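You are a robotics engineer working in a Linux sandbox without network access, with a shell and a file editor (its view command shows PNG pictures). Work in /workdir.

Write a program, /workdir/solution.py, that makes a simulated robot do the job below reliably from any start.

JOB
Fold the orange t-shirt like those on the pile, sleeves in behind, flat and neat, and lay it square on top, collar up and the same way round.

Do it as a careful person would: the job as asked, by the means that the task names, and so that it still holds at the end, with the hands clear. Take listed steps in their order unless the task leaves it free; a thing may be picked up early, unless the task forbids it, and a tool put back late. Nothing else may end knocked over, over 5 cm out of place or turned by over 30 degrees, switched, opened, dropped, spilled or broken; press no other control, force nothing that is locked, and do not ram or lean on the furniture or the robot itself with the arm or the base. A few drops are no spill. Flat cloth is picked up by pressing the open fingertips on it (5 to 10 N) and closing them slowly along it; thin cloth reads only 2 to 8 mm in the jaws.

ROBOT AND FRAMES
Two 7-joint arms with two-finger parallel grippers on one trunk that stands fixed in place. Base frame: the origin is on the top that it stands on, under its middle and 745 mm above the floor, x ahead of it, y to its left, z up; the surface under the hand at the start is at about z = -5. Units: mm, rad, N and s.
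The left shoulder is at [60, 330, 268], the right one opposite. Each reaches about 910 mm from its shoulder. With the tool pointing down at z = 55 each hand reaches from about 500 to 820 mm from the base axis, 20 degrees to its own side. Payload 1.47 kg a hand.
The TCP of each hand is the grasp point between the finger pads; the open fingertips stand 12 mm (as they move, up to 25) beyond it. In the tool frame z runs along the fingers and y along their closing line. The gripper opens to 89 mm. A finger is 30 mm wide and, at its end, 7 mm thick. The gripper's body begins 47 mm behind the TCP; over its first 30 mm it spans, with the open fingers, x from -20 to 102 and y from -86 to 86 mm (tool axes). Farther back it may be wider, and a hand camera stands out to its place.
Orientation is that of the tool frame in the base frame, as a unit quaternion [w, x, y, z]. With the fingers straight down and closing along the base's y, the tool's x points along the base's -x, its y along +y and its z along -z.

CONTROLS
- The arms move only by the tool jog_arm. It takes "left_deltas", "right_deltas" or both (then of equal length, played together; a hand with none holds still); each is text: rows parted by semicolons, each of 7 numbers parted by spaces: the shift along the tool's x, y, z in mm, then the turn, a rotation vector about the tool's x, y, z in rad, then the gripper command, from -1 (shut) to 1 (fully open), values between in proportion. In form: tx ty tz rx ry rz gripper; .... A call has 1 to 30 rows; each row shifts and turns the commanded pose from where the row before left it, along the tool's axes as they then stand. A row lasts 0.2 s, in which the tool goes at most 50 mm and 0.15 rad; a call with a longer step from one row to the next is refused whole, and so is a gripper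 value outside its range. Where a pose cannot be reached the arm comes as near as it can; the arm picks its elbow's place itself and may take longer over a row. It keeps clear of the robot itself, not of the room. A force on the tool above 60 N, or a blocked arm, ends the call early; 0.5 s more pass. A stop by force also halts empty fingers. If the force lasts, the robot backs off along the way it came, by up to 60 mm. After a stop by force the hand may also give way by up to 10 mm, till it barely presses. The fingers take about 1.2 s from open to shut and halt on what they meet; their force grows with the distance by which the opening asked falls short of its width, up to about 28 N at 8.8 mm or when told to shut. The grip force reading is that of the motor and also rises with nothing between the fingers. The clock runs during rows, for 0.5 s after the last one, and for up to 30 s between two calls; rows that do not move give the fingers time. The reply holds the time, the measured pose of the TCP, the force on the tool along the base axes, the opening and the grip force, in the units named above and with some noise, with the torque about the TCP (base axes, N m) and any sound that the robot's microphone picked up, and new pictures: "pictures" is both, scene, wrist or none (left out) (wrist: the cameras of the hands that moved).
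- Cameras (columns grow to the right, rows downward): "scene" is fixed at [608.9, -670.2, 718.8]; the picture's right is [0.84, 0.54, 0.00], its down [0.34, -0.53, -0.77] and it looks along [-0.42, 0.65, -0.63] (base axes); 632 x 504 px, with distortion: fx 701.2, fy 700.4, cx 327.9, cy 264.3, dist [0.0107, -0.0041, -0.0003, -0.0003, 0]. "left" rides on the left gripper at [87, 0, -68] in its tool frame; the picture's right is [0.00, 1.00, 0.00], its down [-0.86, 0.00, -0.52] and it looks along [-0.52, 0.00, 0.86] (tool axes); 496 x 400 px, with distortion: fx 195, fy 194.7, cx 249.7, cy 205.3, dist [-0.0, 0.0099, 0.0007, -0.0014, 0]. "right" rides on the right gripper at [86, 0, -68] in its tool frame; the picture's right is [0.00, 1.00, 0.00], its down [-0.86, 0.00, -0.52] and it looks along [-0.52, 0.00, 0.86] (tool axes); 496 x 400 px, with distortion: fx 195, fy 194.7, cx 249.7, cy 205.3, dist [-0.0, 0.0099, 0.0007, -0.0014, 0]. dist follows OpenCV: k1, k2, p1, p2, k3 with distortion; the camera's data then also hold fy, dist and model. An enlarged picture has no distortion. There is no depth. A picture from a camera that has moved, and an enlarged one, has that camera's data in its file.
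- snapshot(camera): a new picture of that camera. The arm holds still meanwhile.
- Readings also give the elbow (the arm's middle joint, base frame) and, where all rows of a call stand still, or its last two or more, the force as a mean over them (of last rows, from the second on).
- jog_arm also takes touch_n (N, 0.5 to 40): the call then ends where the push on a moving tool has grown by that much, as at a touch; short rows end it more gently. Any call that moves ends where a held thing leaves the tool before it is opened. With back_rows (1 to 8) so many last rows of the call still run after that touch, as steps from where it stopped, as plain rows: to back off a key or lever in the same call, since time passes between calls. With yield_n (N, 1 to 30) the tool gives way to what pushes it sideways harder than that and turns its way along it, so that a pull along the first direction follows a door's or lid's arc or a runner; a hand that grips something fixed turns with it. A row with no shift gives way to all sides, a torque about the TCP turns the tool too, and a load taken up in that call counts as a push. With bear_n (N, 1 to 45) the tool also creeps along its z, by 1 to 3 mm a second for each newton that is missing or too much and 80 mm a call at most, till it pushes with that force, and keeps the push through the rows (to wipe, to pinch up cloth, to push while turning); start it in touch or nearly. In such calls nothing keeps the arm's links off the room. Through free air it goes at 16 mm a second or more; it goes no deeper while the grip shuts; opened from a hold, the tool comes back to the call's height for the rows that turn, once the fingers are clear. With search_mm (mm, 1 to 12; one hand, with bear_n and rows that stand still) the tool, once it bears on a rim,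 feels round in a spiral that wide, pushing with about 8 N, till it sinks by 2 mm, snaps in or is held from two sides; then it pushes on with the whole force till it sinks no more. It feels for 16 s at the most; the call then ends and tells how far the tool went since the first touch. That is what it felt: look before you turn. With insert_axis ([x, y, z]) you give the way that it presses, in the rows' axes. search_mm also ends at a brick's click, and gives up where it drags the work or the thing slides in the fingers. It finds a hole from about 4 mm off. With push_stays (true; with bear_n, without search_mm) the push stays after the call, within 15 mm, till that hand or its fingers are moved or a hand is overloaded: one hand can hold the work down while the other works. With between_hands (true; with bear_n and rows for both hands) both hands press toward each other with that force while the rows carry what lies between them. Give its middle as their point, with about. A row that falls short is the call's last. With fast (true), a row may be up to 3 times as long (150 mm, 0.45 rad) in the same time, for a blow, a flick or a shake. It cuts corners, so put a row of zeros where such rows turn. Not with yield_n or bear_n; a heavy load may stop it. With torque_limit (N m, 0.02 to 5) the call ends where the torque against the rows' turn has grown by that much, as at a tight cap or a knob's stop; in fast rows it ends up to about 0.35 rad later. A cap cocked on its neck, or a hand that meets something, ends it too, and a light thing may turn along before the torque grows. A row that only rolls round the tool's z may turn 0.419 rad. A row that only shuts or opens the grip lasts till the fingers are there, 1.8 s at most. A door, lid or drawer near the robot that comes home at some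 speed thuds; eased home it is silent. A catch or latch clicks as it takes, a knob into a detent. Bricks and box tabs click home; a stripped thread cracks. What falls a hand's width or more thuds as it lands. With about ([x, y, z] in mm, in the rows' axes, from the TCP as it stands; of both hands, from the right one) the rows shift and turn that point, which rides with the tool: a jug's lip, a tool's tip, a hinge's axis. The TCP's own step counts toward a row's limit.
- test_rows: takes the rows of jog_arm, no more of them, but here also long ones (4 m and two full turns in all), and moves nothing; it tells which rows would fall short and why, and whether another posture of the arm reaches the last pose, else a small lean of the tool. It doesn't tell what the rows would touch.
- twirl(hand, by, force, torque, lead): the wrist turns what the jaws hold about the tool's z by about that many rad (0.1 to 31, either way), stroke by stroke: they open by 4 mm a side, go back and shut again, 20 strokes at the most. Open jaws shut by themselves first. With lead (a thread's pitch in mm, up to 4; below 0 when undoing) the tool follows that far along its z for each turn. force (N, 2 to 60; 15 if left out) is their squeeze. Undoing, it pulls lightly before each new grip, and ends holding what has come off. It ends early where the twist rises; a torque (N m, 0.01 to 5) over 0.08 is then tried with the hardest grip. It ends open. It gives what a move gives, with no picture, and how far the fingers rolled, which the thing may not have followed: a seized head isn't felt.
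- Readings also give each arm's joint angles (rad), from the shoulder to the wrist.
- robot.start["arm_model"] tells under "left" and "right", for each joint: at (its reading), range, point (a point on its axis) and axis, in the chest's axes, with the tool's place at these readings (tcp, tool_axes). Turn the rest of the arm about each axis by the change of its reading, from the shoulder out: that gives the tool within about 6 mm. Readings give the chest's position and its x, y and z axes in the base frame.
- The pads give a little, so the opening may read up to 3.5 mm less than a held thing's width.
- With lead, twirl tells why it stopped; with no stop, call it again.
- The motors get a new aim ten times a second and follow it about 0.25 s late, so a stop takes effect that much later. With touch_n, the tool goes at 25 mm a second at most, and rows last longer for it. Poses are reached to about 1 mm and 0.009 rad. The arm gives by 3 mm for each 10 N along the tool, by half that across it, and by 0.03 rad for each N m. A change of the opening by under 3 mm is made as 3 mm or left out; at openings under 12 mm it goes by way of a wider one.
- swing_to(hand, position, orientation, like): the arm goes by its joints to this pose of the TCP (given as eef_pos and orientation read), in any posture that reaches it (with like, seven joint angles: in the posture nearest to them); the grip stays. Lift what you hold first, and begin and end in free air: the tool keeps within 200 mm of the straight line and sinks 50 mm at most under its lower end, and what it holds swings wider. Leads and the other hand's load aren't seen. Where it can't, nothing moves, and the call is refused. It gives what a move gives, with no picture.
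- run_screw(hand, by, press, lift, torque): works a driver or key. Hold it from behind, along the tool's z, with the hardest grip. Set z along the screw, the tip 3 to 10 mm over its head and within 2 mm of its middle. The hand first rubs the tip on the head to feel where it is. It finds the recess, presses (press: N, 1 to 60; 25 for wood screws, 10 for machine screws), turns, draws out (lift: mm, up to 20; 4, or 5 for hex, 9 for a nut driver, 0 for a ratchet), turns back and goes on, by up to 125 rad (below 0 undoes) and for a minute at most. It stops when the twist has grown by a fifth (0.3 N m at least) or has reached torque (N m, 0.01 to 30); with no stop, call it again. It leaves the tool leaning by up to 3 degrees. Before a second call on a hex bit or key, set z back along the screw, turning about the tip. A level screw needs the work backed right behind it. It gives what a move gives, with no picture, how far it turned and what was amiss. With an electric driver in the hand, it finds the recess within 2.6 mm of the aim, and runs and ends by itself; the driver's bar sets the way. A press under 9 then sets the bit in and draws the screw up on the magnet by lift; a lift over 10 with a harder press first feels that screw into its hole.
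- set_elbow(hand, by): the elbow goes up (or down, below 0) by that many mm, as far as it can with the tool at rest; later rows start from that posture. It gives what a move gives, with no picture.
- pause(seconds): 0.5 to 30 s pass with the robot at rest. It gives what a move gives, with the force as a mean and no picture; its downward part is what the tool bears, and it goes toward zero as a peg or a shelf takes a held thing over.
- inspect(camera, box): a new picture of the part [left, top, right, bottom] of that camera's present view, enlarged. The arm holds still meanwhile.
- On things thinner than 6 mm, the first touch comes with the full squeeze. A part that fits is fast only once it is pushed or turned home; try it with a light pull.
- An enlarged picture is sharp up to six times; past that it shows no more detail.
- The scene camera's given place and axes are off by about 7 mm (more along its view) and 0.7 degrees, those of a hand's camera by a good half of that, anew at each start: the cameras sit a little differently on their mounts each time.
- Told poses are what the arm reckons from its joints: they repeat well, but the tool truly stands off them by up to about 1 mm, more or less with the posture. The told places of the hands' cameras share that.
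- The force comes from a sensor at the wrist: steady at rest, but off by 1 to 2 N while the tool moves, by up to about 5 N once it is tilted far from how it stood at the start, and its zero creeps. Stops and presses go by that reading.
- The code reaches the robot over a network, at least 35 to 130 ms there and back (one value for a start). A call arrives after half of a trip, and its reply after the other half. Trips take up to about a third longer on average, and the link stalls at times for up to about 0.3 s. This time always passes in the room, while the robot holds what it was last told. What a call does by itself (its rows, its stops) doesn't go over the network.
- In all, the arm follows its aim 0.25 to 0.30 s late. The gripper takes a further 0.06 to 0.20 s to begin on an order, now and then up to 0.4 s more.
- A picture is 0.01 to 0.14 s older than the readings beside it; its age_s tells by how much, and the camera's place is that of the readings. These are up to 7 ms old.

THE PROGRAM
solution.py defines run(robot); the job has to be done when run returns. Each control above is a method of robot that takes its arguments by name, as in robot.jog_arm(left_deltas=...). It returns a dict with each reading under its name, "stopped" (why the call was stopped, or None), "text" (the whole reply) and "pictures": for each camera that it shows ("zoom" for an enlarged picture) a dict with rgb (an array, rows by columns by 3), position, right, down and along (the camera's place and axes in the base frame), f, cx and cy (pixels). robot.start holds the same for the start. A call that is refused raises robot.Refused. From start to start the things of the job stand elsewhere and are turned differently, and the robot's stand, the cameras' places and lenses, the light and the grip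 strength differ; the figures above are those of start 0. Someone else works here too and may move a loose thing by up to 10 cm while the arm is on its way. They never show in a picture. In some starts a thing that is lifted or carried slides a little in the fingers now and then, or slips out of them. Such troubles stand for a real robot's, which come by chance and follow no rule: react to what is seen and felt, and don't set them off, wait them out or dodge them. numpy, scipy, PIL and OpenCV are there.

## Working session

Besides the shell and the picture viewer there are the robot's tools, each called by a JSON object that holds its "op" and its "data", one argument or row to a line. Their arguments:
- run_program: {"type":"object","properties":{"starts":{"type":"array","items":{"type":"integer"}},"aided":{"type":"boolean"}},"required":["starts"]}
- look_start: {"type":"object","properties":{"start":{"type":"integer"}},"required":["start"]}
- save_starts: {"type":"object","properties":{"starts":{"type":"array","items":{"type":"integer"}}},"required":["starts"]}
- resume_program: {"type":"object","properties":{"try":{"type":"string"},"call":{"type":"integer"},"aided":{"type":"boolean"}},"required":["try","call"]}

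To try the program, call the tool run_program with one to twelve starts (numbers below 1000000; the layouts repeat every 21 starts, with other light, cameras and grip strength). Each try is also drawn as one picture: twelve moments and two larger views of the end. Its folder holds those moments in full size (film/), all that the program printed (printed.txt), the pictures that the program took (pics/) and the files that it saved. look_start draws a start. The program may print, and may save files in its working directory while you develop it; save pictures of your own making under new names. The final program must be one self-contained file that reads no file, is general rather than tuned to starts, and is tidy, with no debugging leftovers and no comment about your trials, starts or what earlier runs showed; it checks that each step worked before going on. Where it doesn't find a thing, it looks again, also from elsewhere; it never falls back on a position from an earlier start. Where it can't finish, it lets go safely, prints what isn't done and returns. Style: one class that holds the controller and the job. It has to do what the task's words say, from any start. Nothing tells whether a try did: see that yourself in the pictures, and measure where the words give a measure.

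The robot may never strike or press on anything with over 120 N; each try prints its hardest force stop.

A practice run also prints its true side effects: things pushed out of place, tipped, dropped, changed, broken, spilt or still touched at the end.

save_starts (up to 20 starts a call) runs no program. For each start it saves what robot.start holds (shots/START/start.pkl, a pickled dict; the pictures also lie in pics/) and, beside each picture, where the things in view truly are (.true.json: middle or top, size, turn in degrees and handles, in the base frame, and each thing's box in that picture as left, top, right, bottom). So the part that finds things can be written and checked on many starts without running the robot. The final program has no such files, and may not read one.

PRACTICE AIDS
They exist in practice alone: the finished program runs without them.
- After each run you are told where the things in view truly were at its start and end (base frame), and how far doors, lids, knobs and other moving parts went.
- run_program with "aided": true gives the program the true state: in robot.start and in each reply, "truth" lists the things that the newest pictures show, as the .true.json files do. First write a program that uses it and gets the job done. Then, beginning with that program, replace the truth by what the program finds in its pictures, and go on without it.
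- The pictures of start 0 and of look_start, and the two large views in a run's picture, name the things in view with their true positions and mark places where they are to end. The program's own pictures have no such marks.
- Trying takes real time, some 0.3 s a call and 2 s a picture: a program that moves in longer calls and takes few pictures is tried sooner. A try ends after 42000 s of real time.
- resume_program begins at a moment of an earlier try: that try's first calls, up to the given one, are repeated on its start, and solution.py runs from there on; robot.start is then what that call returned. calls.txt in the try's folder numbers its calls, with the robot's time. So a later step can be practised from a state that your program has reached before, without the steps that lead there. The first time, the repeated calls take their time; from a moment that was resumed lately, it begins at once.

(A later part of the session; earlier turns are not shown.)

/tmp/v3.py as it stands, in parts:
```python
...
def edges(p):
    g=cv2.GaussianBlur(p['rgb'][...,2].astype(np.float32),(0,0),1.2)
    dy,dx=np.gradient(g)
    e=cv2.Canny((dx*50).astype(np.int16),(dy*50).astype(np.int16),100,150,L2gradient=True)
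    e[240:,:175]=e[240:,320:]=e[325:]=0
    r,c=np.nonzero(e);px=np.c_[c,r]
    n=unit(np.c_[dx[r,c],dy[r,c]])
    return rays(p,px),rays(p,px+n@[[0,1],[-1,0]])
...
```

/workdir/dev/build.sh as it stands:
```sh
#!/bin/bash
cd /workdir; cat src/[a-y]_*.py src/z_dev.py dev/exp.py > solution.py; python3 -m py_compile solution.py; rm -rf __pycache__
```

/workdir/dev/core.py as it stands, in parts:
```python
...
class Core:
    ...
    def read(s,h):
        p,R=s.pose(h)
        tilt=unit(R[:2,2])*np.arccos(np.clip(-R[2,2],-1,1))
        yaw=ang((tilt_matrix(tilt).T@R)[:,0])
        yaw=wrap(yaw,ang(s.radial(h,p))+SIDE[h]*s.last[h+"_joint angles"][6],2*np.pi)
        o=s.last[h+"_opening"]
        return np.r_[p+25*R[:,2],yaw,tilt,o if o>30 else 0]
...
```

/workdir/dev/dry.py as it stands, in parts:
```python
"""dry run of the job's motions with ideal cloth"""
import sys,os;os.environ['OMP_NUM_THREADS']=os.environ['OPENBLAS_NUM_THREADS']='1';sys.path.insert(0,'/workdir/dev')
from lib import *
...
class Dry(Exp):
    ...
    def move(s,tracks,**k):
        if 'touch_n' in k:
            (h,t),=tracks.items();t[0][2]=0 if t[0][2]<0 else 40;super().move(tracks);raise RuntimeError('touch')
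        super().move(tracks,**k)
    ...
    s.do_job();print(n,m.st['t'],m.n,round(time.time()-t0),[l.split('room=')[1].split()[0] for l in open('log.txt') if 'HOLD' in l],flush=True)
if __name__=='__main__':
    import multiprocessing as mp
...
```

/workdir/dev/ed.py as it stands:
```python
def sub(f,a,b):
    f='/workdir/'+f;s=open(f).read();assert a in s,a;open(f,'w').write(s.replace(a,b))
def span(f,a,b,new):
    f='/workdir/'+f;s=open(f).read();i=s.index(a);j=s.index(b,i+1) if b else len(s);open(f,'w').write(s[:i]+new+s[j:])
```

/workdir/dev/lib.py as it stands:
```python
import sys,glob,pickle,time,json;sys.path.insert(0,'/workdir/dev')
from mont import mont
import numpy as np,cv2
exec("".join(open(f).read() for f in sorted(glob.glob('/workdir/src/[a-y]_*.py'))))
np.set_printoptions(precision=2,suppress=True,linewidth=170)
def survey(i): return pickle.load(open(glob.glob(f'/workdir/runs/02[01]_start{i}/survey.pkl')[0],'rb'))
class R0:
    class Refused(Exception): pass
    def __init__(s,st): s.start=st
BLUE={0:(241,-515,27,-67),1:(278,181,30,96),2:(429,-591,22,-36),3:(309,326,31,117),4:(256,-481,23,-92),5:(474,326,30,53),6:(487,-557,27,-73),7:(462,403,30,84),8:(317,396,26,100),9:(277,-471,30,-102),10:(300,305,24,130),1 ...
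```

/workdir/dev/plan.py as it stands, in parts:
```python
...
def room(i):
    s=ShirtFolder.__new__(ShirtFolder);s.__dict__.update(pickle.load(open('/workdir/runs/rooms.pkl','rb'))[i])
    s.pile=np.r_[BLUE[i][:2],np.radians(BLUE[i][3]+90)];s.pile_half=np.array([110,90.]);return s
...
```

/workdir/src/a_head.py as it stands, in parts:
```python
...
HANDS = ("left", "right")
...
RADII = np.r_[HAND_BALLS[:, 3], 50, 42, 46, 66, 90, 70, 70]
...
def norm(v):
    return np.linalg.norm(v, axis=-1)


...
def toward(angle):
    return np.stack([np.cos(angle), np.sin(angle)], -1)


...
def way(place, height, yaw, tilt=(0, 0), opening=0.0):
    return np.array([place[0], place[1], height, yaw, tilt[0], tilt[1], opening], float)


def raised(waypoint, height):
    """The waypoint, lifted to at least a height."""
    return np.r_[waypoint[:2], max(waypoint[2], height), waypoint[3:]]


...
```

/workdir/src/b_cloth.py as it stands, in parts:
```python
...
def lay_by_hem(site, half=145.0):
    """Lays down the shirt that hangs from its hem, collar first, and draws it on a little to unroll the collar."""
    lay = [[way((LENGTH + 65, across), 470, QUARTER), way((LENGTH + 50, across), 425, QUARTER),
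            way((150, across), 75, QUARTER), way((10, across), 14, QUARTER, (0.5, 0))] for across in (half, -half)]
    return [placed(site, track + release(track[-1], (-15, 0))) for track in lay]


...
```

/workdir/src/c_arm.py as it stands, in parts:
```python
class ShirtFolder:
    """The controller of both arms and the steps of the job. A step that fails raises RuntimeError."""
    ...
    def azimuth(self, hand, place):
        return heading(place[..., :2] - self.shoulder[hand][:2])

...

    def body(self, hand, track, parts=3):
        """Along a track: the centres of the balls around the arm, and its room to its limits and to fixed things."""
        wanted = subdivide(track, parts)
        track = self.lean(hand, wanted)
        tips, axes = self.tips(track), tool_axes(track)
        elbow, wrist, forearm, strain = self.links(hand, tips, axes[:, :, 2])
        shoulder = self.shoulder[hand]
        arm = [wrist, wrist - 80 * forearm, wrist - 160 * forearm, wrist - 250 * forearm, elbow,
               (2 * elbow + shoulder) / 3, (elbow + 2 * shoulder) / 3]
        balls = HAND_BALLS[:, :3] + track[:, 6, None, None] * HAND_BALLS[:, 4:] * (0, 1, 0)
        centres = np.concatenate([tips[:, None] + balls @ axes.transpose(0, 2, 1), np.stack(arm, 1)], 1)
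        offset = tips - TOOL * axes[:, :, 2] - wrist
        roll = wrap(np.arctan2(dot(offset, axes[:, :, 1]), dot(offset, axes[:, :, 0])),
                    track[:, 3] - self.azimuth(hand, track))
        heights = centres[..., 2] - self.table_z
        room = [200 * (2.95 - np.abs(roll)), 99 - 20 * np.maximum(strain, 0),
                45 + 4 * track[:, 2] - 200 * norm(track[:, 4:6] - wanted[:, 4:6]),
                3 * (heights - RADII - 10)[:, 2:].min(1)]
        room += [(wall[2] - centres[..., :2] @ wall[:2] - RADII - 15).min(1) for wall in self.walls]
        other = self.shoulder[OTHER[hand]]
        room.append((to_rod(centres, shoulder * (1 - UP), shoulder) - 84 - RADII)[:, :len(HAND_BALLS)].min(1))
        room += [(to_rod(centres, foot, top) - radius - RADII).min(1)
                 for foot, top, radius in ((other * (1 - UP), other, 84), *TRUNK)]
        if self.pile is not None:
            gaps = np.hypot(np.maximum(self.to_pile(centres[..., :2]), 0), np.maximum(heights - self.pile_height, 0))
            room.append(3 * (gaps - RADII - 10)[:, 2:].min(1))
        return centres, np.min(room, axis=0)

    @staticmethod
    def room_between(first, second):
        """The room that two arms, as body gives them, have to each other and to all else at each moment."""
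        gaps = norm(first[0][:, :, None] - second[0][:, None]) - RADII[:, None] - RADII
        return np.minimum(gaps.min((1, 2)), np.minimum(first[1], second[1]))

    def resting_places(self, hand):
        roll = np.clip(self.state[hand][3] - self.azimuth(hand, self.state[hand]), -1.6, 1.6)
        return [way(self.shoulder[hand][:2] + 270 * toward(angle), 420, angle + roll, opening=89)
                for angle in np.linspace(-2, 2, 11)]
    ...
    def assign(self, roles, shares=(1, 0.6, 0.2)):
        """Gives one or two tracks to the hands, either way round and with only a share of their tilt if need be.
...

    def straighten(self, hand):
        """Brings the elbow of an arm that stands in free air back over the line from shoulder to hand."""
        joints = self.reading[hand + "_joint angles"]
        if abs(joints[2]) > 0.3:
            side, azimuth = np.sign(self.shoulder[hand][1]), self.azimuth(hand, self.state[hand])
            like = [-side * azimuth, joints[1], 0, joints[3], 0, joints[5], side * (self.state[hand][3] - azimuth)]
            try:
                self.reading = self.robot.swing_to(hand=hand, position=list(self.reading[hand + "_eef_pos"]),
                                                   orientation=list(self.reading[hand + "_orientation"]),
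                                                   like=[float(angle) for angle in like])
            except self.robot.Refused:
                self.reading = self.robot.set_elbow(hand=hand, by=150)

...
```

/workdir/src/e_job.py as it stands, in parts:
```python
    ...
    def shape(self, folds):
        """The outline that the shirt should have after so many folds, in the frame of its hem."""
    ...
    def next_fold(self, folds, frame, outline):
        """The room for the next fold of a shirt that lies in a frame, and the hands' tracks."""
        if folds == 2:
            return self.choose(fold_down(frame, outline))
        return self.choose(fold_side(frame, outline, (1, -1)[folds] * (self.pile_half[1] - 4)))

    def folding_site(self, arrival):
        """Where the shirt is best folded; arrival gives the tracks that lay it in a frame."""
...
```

```bash
cd /workdir && time python3 dev/dry.py 2>&1 | uniq -c | tail -70; cat /tmp/mock/start8/log.txt | cut -c1-200 | head -30
```

```text
      1 Done: the orange shirt lies folded on the pile.
      1 0 150.3 51 17 ['57', '10', '22', '30', '37', '34', '68']
      1 Trouble in turn_over: there is no free way for the arms.
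      6 Trouble in turn_over: the arms have no room for the next step.
      1 Trouble in fold_and_stack: the shirt does not come to lie flat on its face.
      1 Not done: the orange shirt does not lie neatly folded on the pile.
      1 1 117.0 70 37 ['24', '36', '-4', '-51', '-51', '-51', '-51', '-51', '-51']
      1 Done: the orange shirt lies folded on the pile.
      1 2 146.3 51 28 ['50', '24', '10', '20', '8', '13', '45']
      1 Done: the orange shirt lies folded on the pile.
      1 4 150.5 51 12 ['57', '57', '19', '23', '29', '27', '71']
      1 Done: the orange shirt lies folded on the pile.
      1 3 146.9 51 22 ['11', '7', '-8', '-5', '-3', '-8', '15']
      1 Trouble in fold_and_stack: there is no free way for the arms.
      1 Not done: the orange shirt does not lie neatly folded on the pile.
      1 5 23.6 14 15 []
      1 Done: the orange shirt lies folded on the pile.
      1 6 154.6 52 26 ['57', '14', '5', '53', '7', '9', '66']
      1 Done: the orange shirt lies folded on the pile.
      1 7 152.4 52 25 ['38', '9', '-7', '22', '-8', '-3', '50']
      1 Done: the orange shirt lies folded on the pile.
      1 9 145.5 51 8 ['57', '55', '36', '23', '17', '17', '59']
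      1 Trouble in free_hem: there is no free way for the arms.
      1 Trouble in fold_and_stack: there is no free way for the arms.
      1 Not done: the orange shirt does not lie neatly folded on the pile.
      1 10 43.8 24 7 ['52']
      8 Trouble in free_hem: there is no free way for the arms.
      1 Trouble in fold_and_stack: the shirt does not come to lie flat on its face.
      1 Not done: the orange shirt does not lie neatly folded on the pile.
      1 8 52.7 47 31 ['57', '57', '57', '57', '57', '57', '57', '57']
      1 Trouble in fold_and_stack: there is no free way for the arms.
      1 Not done: the orange shirt does not lie neatly folded on the pile.
      1 11 24.4 14 12 []
      1 Done: the orange shirt lies folded on the pile.
      1 13 152.2 52 19 ['22', '25', '17', '16', '15', '17', '69']
      1 Trouble in fold_and_stack: there is no free way for the arms.
      1 Not done: the orange shirt does not lie neatly folded on the pile.
      1 14 23.6 14 11 []
      7 Trouble in turn_over: the arms have no room for the next step.
      1 Trouble in fold_and_stack: the shirt does not come to lie flat on its face.
      1 Not done: the orange shirt does not lie neatly folded on the pile.
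      1 12 91.4 62 86 ['57', '18', '-25', '-26', '-25', '-25', '-26', '-25', '-25']
      1 Done: the orange shirt lies folded on the pile.
      1 16 159.2 52 17 ['20', '31', '23', '35', '16', '24', '71']
      7 Trouble in turn_over: the arms have no room for the next step.
      1 Trouble in fold_and_stack: the shirt does not come to lie flat on its face.
      1 Not done: the orange shirt does not lie neatly folded on the pile.
      1 15 86.8 62 68 ['57', '-4', '-22', '-23', '-23', '-22', '-23', '-23', '-23']
      1 Done: the orange shirt lies folded on the pile.
      1 17 142.9 51 6 ['57', '17', '30', '22', '16', '24', '59']
      1 Trouble in fold_and_stack: there is no free way for the arms.
      1 Not done: the orange shirt does not lie neatly folded on the pile.
      1 18 25.0 14 4 []
      1 Trouble in fold_once: the arms have no room for the next step.
      1 Trouble in fold_and_stack: there is no free way for the arms.
      1 Not done: the orange shirt does not lie neatly folded on the pile.
      1 19 136.4 54 14 ['16', '44', '-6', '14', '-28', '6', '-1']
#1 [0s t=1.7]   move<move<survey  489 338 470 o=89.0 F=0 0 0 j3=-0.3 j5=-0.0 j7=-2.5 | 384 -77 470 o=89.0 F=0 0 0 j3=-0.0 j5=-0.0 j7=-1.8
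#2 [0s t=8.2]   move<move<survey  489 338 470 o=89.0 F=0 0 0 j3=-0.0 j5=0.0 j7=1.1 | 384 -77 470 o=89.0 F=0 0 0 j3=-0.0 j5=-0.0 j7=1.8
#3 [0s t=8.9]   move<move<survey  489 338 470 o=89.0 F=0 0 0 j3=-0.0 j5=0.0 j7=1.2 | 384 -77 470 o=89.0 F=0 0 0 j3=-0.0 j5=-0.0 j7=1.9
#4 [0s t=14.0]   move<move<travel  275 -250 80 o=4.5 F=0 0 0 j3=-0.0 j5=0.0 j7=1.2 | 384 -77 440 o=89.0 F=0 0 0 j3=-0.0 j5=-0.0 j7=1.9
#5 [0s t=14.9]   move<move<touch  275 -250 20 o=4.5 F=0 0 0 j3=-0.0 j5=0.0 j7=1.2 | 384 -77 440 o=89.0 F=0 0 0 j3=-0.0 j5=-0.0 j7=1.9
#6 [0s t=15.8]   move<move<touch  275 -250 80 o=4.5 F=0 0 0 j3=-0.0 j5=0.0 j7=1.2 | 384 -77 440 o=89.0 F=0 0 0 j3=-0.0 j5=-0.0 j7=1.9
#7 [0s t=19.9]   move<move<travel  326 397 110 o=4.5 F=0 0 0 j3=-0.0 j5=0.0 j7=-0.2 | 384 -77 440 o=89.0 F=0 0 0 j3=-0.0 j5=-0.0 j7=1.9
#8 [0s t=20.8]   move<move<touch  326 397 60 o=4.5 F=0 0 0 j3=-0.0 j5=0.0 j7=-0.2 | 384 -77 440 o=89.0 F=0 0 0 j3=-0.0 j5=-0.0 j7=1.9
#9 [0s t=21.7]   move<move<touch  326 397 110 o=4.5 F=0 0 0 j3=-0.0 j5=0.0 j7=-0.2 | 384 -77 440 o=89.0 F=0 0 0 j3=-0.0 j5=-0.0 j7=1.9
#10 [0s t=24.6]   move<move<travel  288 463 490 o=89.0 F=0 0 0 j3=-0.0 j5=0.2 j7=-1.7 | 384 -77 440 o=89.0 F=0 0 0 j3=-0.0 j5=-0.0 j7=1.9
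#11 [0s t=24.6]   look<look<see_pile  288 463 490 o=89.0 F=0 0 0 j3=-0.0 j5=0.2 j7=-1.7 | 384 -77 440 o=89.0 F=0 0 0 j3=-0.0 j5=-0.0 j7=1.9
#12 [14s t=27.5]   move<move<travel  315 67 490 o=89.0 F=0 0 0 j3=-0.0 j5=0.0 j7=-0.2 | 248 -136 440 o=89.0 F=0 0 0 j3=-0.0 j5=-0.0 j7=1.6
#13 [14s t=27.5]   look<look<see_shirt  315 67 490 o=89.0 F=0 0 0 j3=-0.0 j5=0.0 j7=-0.2 | 248 -136 440 o=89.0 F=0 0 0 j3=-0.0 j5=-0.0 j7=1.6
#13 [16s t=27.5] HOLD room=57 right:[287.0, 104.0] yaw=2.1 tilt=0.00
#13 [16s t=27.5] TROUBLE free_hem: there is no free way for the arms
#14 [16s t=28.2]   move<move<try_move  315 67 490 o=89.0 F=0 0 0 j3=-0.0 j5=0.0 j7=-0.2 | 248 -136 440 o=89.0 F=0 0 0 j3=-0.0 j5=-0.0 j7=1.6
#15 [16s t=28.9]   move<move<try_move  315 67 490 o=89.0 F=0 0 0 j3=-0.0 j5=0.0 j7=-0.2 | 248 -136 440 o=89.0 F=0 0 0 j3=-0.0 j5=-0.0 j7=1.6
#16 [16s t=29.6]   move<move<try_move  315 67 490 o=89.0 F=0 0 0 j3=-0.0 j5=0.0 j7=-0.2 | 248 -136 440 o=89.0 F=0 0 0 j3=-0.0 j5=-0.0 j7=1.6
#17 [16s t=30.3]   move<move<try_move  315 67 490 o=89.0 F=0 0 0 j3=-0.0 j5=0.0 j7=-0.2 | 248 -136 440 o=89.0 F=0 0 0 j3=-0.0 j5=-0.0 j7=1.6
#18 [16s t=30.3]   look<look<see_shirt  315 67 490 o=89.0 F=0 0 0 j3=-0.0 j5=0.0 j7=-0.2 | 248 -136 440 o=89.0 F=0 0 0 j3=-0.0 j5=-0.0 j7=1.6
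#18 [18s t=30.3] HOLD room=57 right:[287.0, 105.0] yaw=2.1 tilt=0.00
#18 [18s t=30.3] TROUBLE free_hem: there is no free way for the arms
#19 [18s t=31.0]   move<move<try_move  315 67 490 o=89.0 F=0 0 0 j3=-0.0 j5=0.0 j7=-0.2 | 248 -136 440 o=89.0 F=0 0 0 j3=-0.0 j5=-0.0 j7=1.6
#20 [18s t=31.7]   move<move<try_move  315 67 490 o=89.0 F=0 0 0 j3=-0.0 j5=0.0 j7=-0.2 | 248 -136 440 o=89.0 F=0 0 0 j3=-0.0 j5=-0.0 j7=1.6
#21 [18s t=32.4]   move<move<try_move  315 67 490 o=89.0 F=0 0 0 j3=-0.0 j5=0.0 j7=-0.2 | 248 -136 440 o=89.0 F=0 0 0 j3=-0.0 j5=-0.0 j7=1.6
#22 [18s t=33.1]   move<move<try_move  315 67 490 o=89.0 F=0 0 0 j3=-0.0 j5=0.0 j7=-0.2 | 248 -136 440 o=89.0 F=0 0 0 j3=-0.0 j5=-0.0 j7=1.6
#23 [18s t=33.1]   look<look<see_shirt  315 67 490 o=89.0 F=0 0 0 j3=-0.0 j5=0.0 j7=-0.2 | 248 -136 440 o=89.0 F=0 0 0 j3=-0.0 j5=-0.0 j7=1.6
#23 [20s t=33.1] HOLD room=57 right:[287.0, 104.0] yaw=2.1 tilt=0.00
#23 [20s t=33.1] TROUBLE free_hem: there is no free way for the arms
#24 [20s t=33.8]   move<move<try_move  315 67 490 o=89.0 F=0 0 0 j3=-0.0 j5=0.0 j7=-0.2 | 248 -136 440 o=89.0 F=0 0 0 j3=-0.0 j5=-0.0 j7=1.6
real	3m59.787s
user	7m37.262s
sys	0m5.035s
```

```bash
cd /workdir && cat > dev/why.py <<'EOF'
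import sys;sys.path.insert(0,'/workdir/dev')
from plan import *
import textwrap,re
src=open('/workdir/src/c_arm.py').read()
b=textwrap.dedent(src[src.index("    def body("):src.index("    @staticmethod\n    def room_between")]).replace("np.min(room, axis=0)","np.array(room)").replace("def body","def body_terms")
exec(b)
def why(s,tr,parts=3):
    N=['roll','strain','lean','table']+['wall']*len(s.walls)+['own','other','foot','bracket','mast','pile'];o=[];B=[]
    for h,t in tr.items():
        c,R=body_terms(s,h,t,parts);B.append(c)
        o+=[(R[k].min(),f"{h[0]}:{N[k]}@{R[k].argmin()/parts:.1f}") for k in range(len(R))]
    if len(B)==2:
        g=norm(B[0][:,:,None]-B[1][:,None])-RADII[:,None]-RADII;k=np.unravel_index(g.argmin(),g.shape);o.append((g.min(),f"arms{k[1]}-{k[2]}@{k[0]/parts:.1f}"))
    return " ".join(f"{n}={v:.0f}" for v,n in sorted(o)[:4])
def one(i):
    s=room(i);F=s.folding_site(lay_by_hem)
    print(i,F.round(1),'edges',s.edges.round(2).tolist(),'walls',s.walls.round(1).tolist(),*['\n    '+why(s,j[1]) for j in [s.assign(lay_by_hem(F))]+[s.next_fold(k,F,s.shape(k)) for k in range(3)]],flush=True)
if __name__=='__main__':
  import multiprocessing as mp
  mp.Pool(2).map(one,list(map(int,sys.argv[1:])),1)
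EOF
python3 dev/why.py 1 3 5 7 12 14 15 18 19
cat > /tmp/t1.py <<'EOF'
import sys;sys.path.insert(0,'/workdir/dev')
import dry,why
from dry import *
class Stop(Exception):pass
def travel(s,goals):
    try: ShirtFolder.travel(s,goals)
    except RuntimeError:
        print(s.i,{h:(s.state[h].round(1).tolist(),goals[h].round(1).tolist()) for h in HANDS})
        print('  start',why.why(s,{h:[s.state[h]] for h in HANDS}));print('  goal',why.why(s,{h:[goals[h]] for h in HANDS}));print('  direct',why.why(s,{h:[s.state[h],goals[h]] for h in HANDS},10));raise Stop
Dry.travel=travel
for n in (8,5,10,11,14,18):
    try: dry.one(n)
    except Stop: pass
EOF
python3 /tmp/t1.py
```

```text
1 [ 80.  -60.    5.8] edges [[0.06, 1.0, 559.92], [-1.0, 0.06, 221.07], [-0.06, -1.0, 802.25], [1.0, -0.06, 539.9]] walls [[0.1, 1.0, 574.9], [-1.0, 0.1, 236.1]] 
    r:wall@1.7=-15 l:bracket@5.0=-11 r:mast@2.7=-2 r:own@2.3=15 
    l:bracket@7.3=31 l:foot@6.7=39 l:mast@7.0=47 l:other@9.0=55 
    l:other@0.0=-6 r:lean@0.0=9 l:mast@0.0=21 l:bracket@6.3=28 
    r:mast@6.7=5 l:bracket@9.0=11 r:foot@8.3=12 arms4-6@8.3=19
3 [ 60.  -20.    5.9] edges [[0.08, 1.0, 762.36], [-1.0, 0.08, 266.75], [-0.08, -1.0, 592.56], [1.0, -0.08, 489.22]] walls [[0.1, 1.0, 777.4], [-1.0, 0.1, 281.8]] 
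    r:bracket@5.0=2 r:mast@2.7=9 r:foot@3.0=11 l:roll@5.3=22 
    l:bracket@9.7=-6 l:foot@8.3=3 l:lean@0.0=9 l:mast@6.0=23 
    l:bracket@9.7=-2 l:foot@7.7=7 r:lean@0.0=9 l:mast@3.0=10 
    l:bracket@9.0=-9 r:bracket@8.7=-8 arms6-6@0.0=-7 r:foot@9.0=2
7 [ 80.  -40.    5.9] edges [[0.17, 0.99, 814.07], [-0.99, 0.17, 222.25], [-0.17, -0.99, 536.04], [0.99, -0.17, 531.47]] walls [[0.2, 1.0, 829.1], [-1.0, 0.2, 237.3]] 
    r:bracket@5.0=8 r:foot@5.0=9 r:mast@3.0=20 l:roll@5.0=22 
    l:bracket@8.0=21 l:other@9.0=21 l:foot@7.3=29 l:lean@0.0=36 
    l:other@0.0=9 l:bracket@10.0=21 r:lean@0.0=24 l:mast@3.3=31 
    r:foot@8.0=4 r:mast@7.0=6 r:bracket@9.0=11 arms4-6@7.0=18
5 [180. 240.   5.] edges [[0.77, 0.63, 949.69], [-0.63, 0.77, 393.15], [-0.77, -0.63, 419.36], [0.63, -0.77, 368.3]] walls [[0.8, 0.6, 964.7], [-0.6, 0.8, 408.2]] 
    r:other@5.0=-14 arms16-9@6.0=-13 r:bracket@2.0=23 r:mast@5.0=31 
    l:lean@7.0=-7 l:wall@10.0=-6 r:lean@8.3=24 l:pile@0.0=57 
    l:lean@0.0=-51 r:lean@0.0=-28 r:foot@0.0=-21 r:bracket@1.3=-16 
    l:wall@5.0=-47 r:other@9.0=-23 arms16-9@9.7=2 r:lean@0.0=24
12 [ 40.  -80.    5.9] edges [[0.04, 1.0, 542.76], [-1.0, 0.04, 248.51], [-0.04, -1.0, 816.52], [1.0, -0.04, 511.76]] walls [[0.0, 1.0, 557.8], [-1.0, 0.0, 263.5]] 
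    r:own@2.3=-8 r:wall@1.7=-2 l:bracket@4.7=19 l:wall@6.0=23 
    l:other@9.0=-0 l:bracket@4.3=1 arms9-16@10.0=3 l:mast@9.0=8 
    l:other@0.0=-4 l:bracket@9.0=-3 l:mast@0.0=1 arms9-16@2.0=6 
    l:bracket@9.0=-30 arms6-6@2.7=-27 l:foot@9.0=-20 l:mast@9.0=-6
14 [120.  240.    5.3] edges [[0.52, 0.86, 928.52], [-0.86, 0.52, 345.18], [-0.52, -0.86, 434.42], [0.86, -0.52, 414.41]] walls [[0.5, 0.9, 943.5], [-0.9, 0.5, 360.2]] 
    r:bracket@2.0=3 r:mast@5.0=4 r:other@5.0=8 l:lean@3.0=16 
    l:lean@0.0=-8 l:pile@0.0=10 r:lean@7.0=16 l:own@9.0=30 
    arms12-12@0.3=-26 r:other@4.7=-2 r:mast@0.0=0 l:other@0.0=17 
    arms11-9@2.0=-15 l:lean@8.7=-12 r:other@9.0=-8 l:mast@9.0=-7
18 [540.  -20.    2.3] edges [[0.16, 0.99, 886.54], [-0.99, 0.16, 57.96], [-0.16, -0.99, 473.82], [0.99, -0.16, 700.04]] walls [[-0.2, -1.0, 488.8], [1.0, -0.2, 715.0]] 
    l:wall@4.3=-11 arms3-14@0.0=-7 l:roll@0.0=9 l:lean@4.7=52 
    l:lean@0.0=36 l:bracket@0.0=40 r:wall@8.3=45 l:foot@0.0=51 
    r:wall@0.0=31 r:lean@0.0=36 l:lean@0.0=57 l:strain@0.0=99 
    arms6-4@5.3=33 r:other@0.0=33 l:wall@9.0=35 l:lean@0.0=57
15 [120.  200.    5.5] edges [[0.72, 0.69, 519.18], [-0.69, 0.72, 270.64], [-0.72, -0.69, 237.15], [0.69, -0.72, 904.45]] walls [[0.7, 0.7, 534.2], [0.7, -0.7, 919.4]] 
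    l:lean@3.0=-7 r:mast@5.0=-7 r:foot@2.7=8 r:bracket@2.3=9 
    l:wall@0.0=-10 arms9-16@3.7=10 r:other@4.3=23 r:roll@9.0=39 
    r:mast@0.0=-10 r:foot@0.0=-9 r:bracket@0.0=-4 l:wall@9.0=11 
    l:lean@8.7=16 r:other@9.0=27 r:mast@9.0=31 l:own@9.7=32
19 [ 60.  -60.    5.8] edges [[0.11, 0.99, 620.65], [-0.99, 0.11, 251.17], [-0.11, -0.99, 743.55], [0.99, -0.11, 509.33]] walls [[0.1, 1.0, 635.6], [-1.0, 0.1, 266.2]] 
    r:foot@5.0=11 r:own@2.3=12 r:lean@3.0=16 r:mast@2.7=18 
    l:other@9.0=11 l:bracket@5.0=14 l:foot@8.0=20 arms9-16@10.0=21 
    l:other@0.0=-3 r:lean@0.0=9 l:bracket@8.3=9 l:mast@0.0=13 
    l:bracket@7.0=-4 l:mast@9.0=3 l:foot@9.0=5 r:mast@6.7=12
8 {'left': ([315.2, 67.1, 470.0, -1.0, 0.0, -0.0, 89.0], [157.9, 581.8, 420.0, 1.0, 0.0, 0.0, 89.0]), 'right': ([248.2, -136.2, 420.0, -0.8, 0.0, 0.0, 89.0], [286.8, 104.5, 100.0, 2.1, 0.0, 0.0, 28.0])}
  start arms6-3@0.0=90 l:strain@0.0=99 r:strain@0.0=99 l:wall@0.0=124
  goal l:strain@0.0=99 r:strain@0.0=99 l:wall@0.0=113 l:mast@0.0=125
  direct l:wall@0.5=-31 l:mast@0.8=89 arms6-3@0.0=90 l:strain@0.0=99
5 {'left': ([413.8, 360.0, 470.0, -0.5, 0.1, -0.1, 89.0], [130.2, 19.1, 470.0, 0.5, 0.3, 0.1, 89.0]), 'right': ([433.8, -329.8, 420.0, -1.3, 0.0, 0.0, 89.0], [433.8, -329.8, 420.0, -1.3, 0.0, 0.0, 89.0])}
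  start l:wall@0.0=54 l:strain@0.0=99 r:strain@0.0=99 l:mast@0.0=221
  goal l:wall@0.0=62 l:strain@0.0=99 r:strain@0.0=99 l:mast@0.0=108
  direct l:wall@0.5=-60 l:strain@0.0=99 r:strain@0.0=99 l:mast@1.0=108
10 {'left': ([293.7, 131.5, 84.0, 0.3, -0.0, 0.0, 32.0], [329.9, 330.0, 420.0, 1.0, 0.0, 0.0, 89.0]), 'right': ([157.7, -581.7, 420.0, 0.4, 0.0, 0.0, 89.0], [316.7, -88.8, 470.0, 0.0, 0.2, 0.0, 89.0])}
  start r:wall@0.0=87 l:wall@0.0=89 l:strain@0.0=99 r:strain@0.0=99
  goal r:wall@0.0=59 l:strain@0.0=99 r:strain@0.0=99 l:wall@0.0=103
  direct r:wall@0.6=-54 l:wall@0.4=38 r:mast@0.2=83 l:strain@0.0=99
11 {'left': ([280.8, 539.9, 470.0, 0.0, 0.2, 0.0, 89.0], [196.8, 122.8, 470.0, 0.5, 0.0, 0.0, 89.0]), 'right': ([400.0, -50.0, 420.0, 0.0, 0.0, 0.0, 89.0], [400.0, -50.0, 420.0, 0.0, 0.0, 0.0, 89.0])}
  start l:wall@0.0=78 l:strain@0.0=99 r:strain@0.0=99 l:mast@0.0=154
  goal l:wall@0.0=46 l:strain@0.0=99 r:strain@0.0=99 arms2-3@0.0=148
  direct l:wall@0.6=-19 l:strain@0.0=99 r:strain@0.0=99 l:mast@0.2=131
14 {'left': ([325.7, 399.5, 470.0, 0.0, 0.2, 0.0, 89.0], [73.3, 65.3, 470.0, 0.0, 0.0, 0.0, 89.0]), 'right': ([462.6, -18.2, 420.0, -1.3, 0.0, 0.0, 89.0], [462.6, -18.2, 420.0, -1.3, 0.0, 0.0, 89.0])}
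  start l:wall@0.0=46 l:strain@0.0=99 r:strain@0.0=99 l:mast@0.0=180
  goal l:wall@0.0=76 l:strain@0.0=99 r:strain@0.0=99 l:mast@0.0=109
  direct l:wall@0.4=-15 l:strain@0.0=99 r:strain@0.0=99 l:mast@1.0=109
18 {'left': ([248.0, 136.3, 420.0, 0.5, 0.0, 0.0, 89.0], [259.9, 214.2, 470.0, 1.0, 0.1, 0.1, 89.0]), 'right': ([154.3, -34.4, 470.0, -1.0, 0.2, -0.3, 89.0], [329.9, -330.0, 420.0, -1.6, 0.0, 0.0, 89.0])}
  start r:wall@0.0=58 arms4-3@0.0=68 l:strain@0.0=99 r:strain@0.0=99
  goal r:wall@0.0=48 l:strain@0.0=99 r:strain@0.0=99 r:own@0.0=179
  direct r:wall@0.5=-47 arms4-3@0.0=68 l:strain@0.0=99 r:strain@0.0=99
```

View /workdir/dev/m.png

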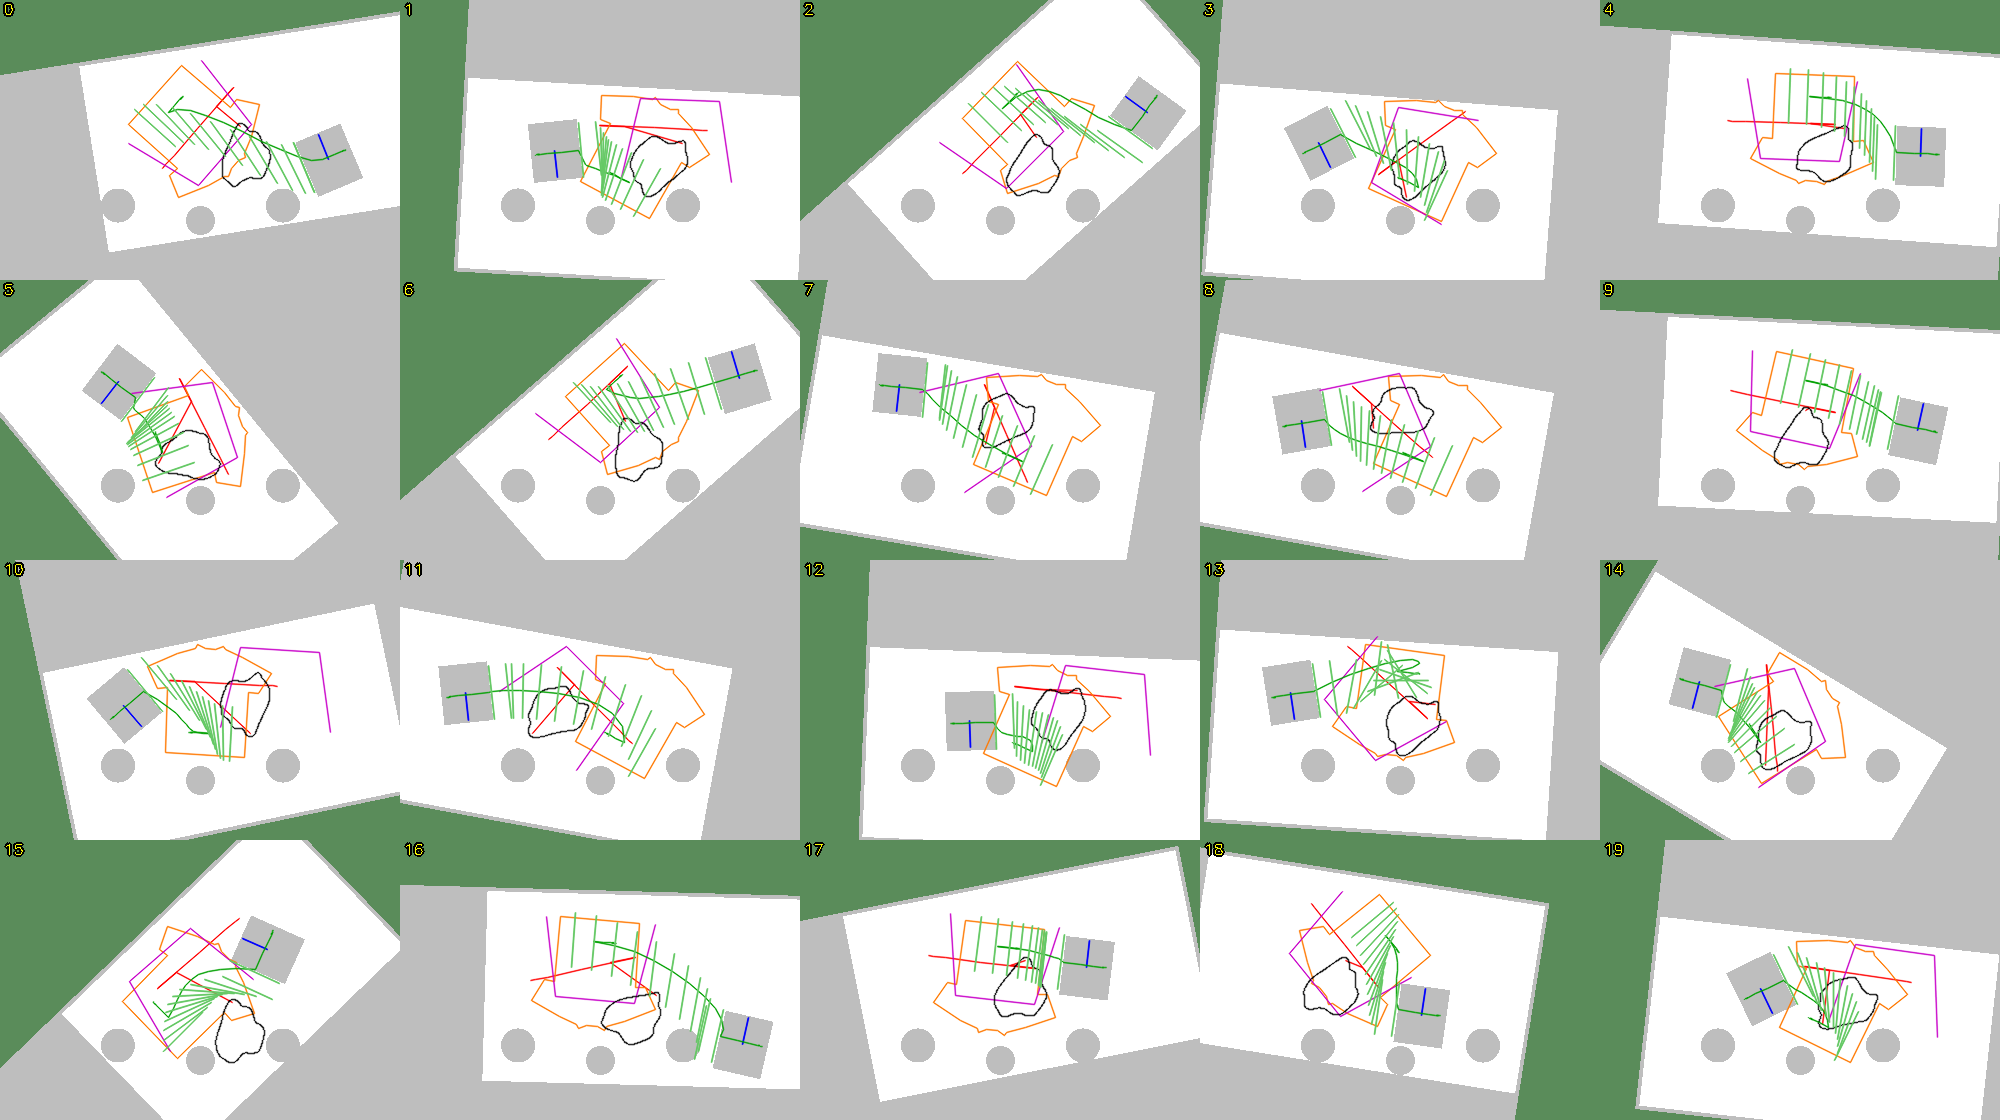

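```bash
cd /workdir && cat > /tmp/e.py <<'EOF'
import sys;sys.path.insert(0,'/workdir/dev')
from ed import *
span('src/c_arm.py','    def travel(','    def straighten','''    def detours(self, hand, goal):
        """Tracks on which an empty hand may get to a waypoint, the plainest first."""
        start, end = raised(self.state[hand], 100), raised(goal, 100)
        vias = [(start + end) / 2, start, end, raised(start, end[2]), raised(end, start[2])]
        for angle in np.linspace(self.azimuth(hand, start), self.azimuth(hand, end), 3):
            vias += [way(self.shoulder[hand][:2] + reach * toward(angle), height, vias[0][3])
                     for reach, height in ((400, 420), (400, 200), (270, 250))]
        return np.array([[self.state[hand], start, np.r_[via[:6], end[6]], end, goal] for via in vias])

    def travel(self, goals):
        """Brings both empty hands to waypoints through free air, by the way that leaves the most room."""
        options = [[(rank, track, self.body(hand, track, 6)) for rank, track in enumerate(self.detours(hand, goals[hand]))]
                   for hand in HANDS]
        found = []
        for choice in itertools.product(*options):
            ranks, tracks, bodies = zip(*choice)
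            room = self.room_between(*bodies)
            found.append((np.sum(np.maximum(30 - room, 0) ** 2) + 10 * sum(ranks), room, tracks))
        _, room, tracks = min(found, key=lambda option: option[0])
        if room.min() < min(room[0], room[-1], 0) - 10:
            raise RuntimeError("there is no free way for the arms")
        tracks = np.array(tracks)
        moving = np.abs(np.diff(tracks, axis=1)).max((0, 2)) > 1e-3
        if moving.any():
            self.move(dict(zip(HANDS, tracks[:, 1:][:, moving])))

''')
EOF
python3 /tmp/e.py; dev/build.sh; time python3 dev/dry.py 2>&1 | grep -v "^Done\|^Not done"| uniq -c | tail -70
```

```text
      1 0 150.3 51 18 ['57', '10', '22', '30', '37', '34', '68']
      1 1 151.5 51 22 ['24', '36', '-4', '10', '-6', '-10', '5']
      1 3 147.3 51 24 ['11', '7', '-8', '-5', '-3', '-8', '15']
      1 2 146.3 51 30 ['50', '24', '10', '20', '8', '13', '45']
      1 4 150.3 51 13 ['57', '57', '19', '23', '29', '27', '71']
      1 6 154.9 53 27 ['57', '14', '5', '53', '7', '9', '66']
      8 Trouble in free_hem: the arms have no room for the next step.
      1 Trouble in fold_and_stack: the shirt does not come to lie flat on its face.
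      1 5 256.8 110 58 ['2', '-13', '43', '-13', '43', '-13', '43', '-13', '43', '-13', '43', '-13', '43', '-13', '43', '-13']
      1 7 154.6 52 26 ['38', '9', '-7', '22', '-8', '-3', '50']
      1 9 145.5 51 9 ['57', '55', '36', '23', '17', '17', '59']
      1 8 157.9 51 30 ['57', '24', '6', '22', '12', '2', '16']
      1 Trouble in lay_on_pile: the arms have no room for the next step.
      1 Trouble in fold_and_stack: the folded shirt came undone.
      1 10 140.3 55 16 ['52', '31', '13', '21', '16', '14', '-28']
      1 11 157.1 51 29 ['14', '16', '6', '23', '9', '-0', '15']
      1 13 152.1 51 20 ['22', '25', '17', '16', '15', '17', '69']
      1 Trouble in fold_and_stack: there is no free way for the arms.
      1 14 103.2 38 26 ['5', '-8', '6', '-8']
      7 Trouble in turn_over: the arms have no room for the next step.
      1 Trouble in fold_and_stack: the shirt does not come to lie flat on its face.
      1 12 91.6 62 86 ['57', '18', '-25', '-26', '-25', '-25', '-26', '-25', '-25']
      1 16 159.2 52 18 ['20', '31', '23', '35', '16', '24', '71']
      1 17 143.3 51 6 ['57', '17', '30', '22', '16', '24', '59']
      1 18 151.2 52 17 ['3', '1', '-9', '36', '32', '33', '-6']
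      1 Trouble in fold_once: the arms have no room for the next step.
      1 19 140.5 51 15 ['16', '44', '-6', '14', '-28', '6', '-1']
      7 Trouble in turn_over: the arms have no room for the next step.
      1 Trouble in fold_and_stack: the shirt does not come to lie flat on its face.
      1 15 87.4 62 70 ['57', '-4', '-22', '-23', '-23', '-22', '-23', '-23', '-23']
real	4m40.644s
user	9m7.629s
sys	0m5.336s
```

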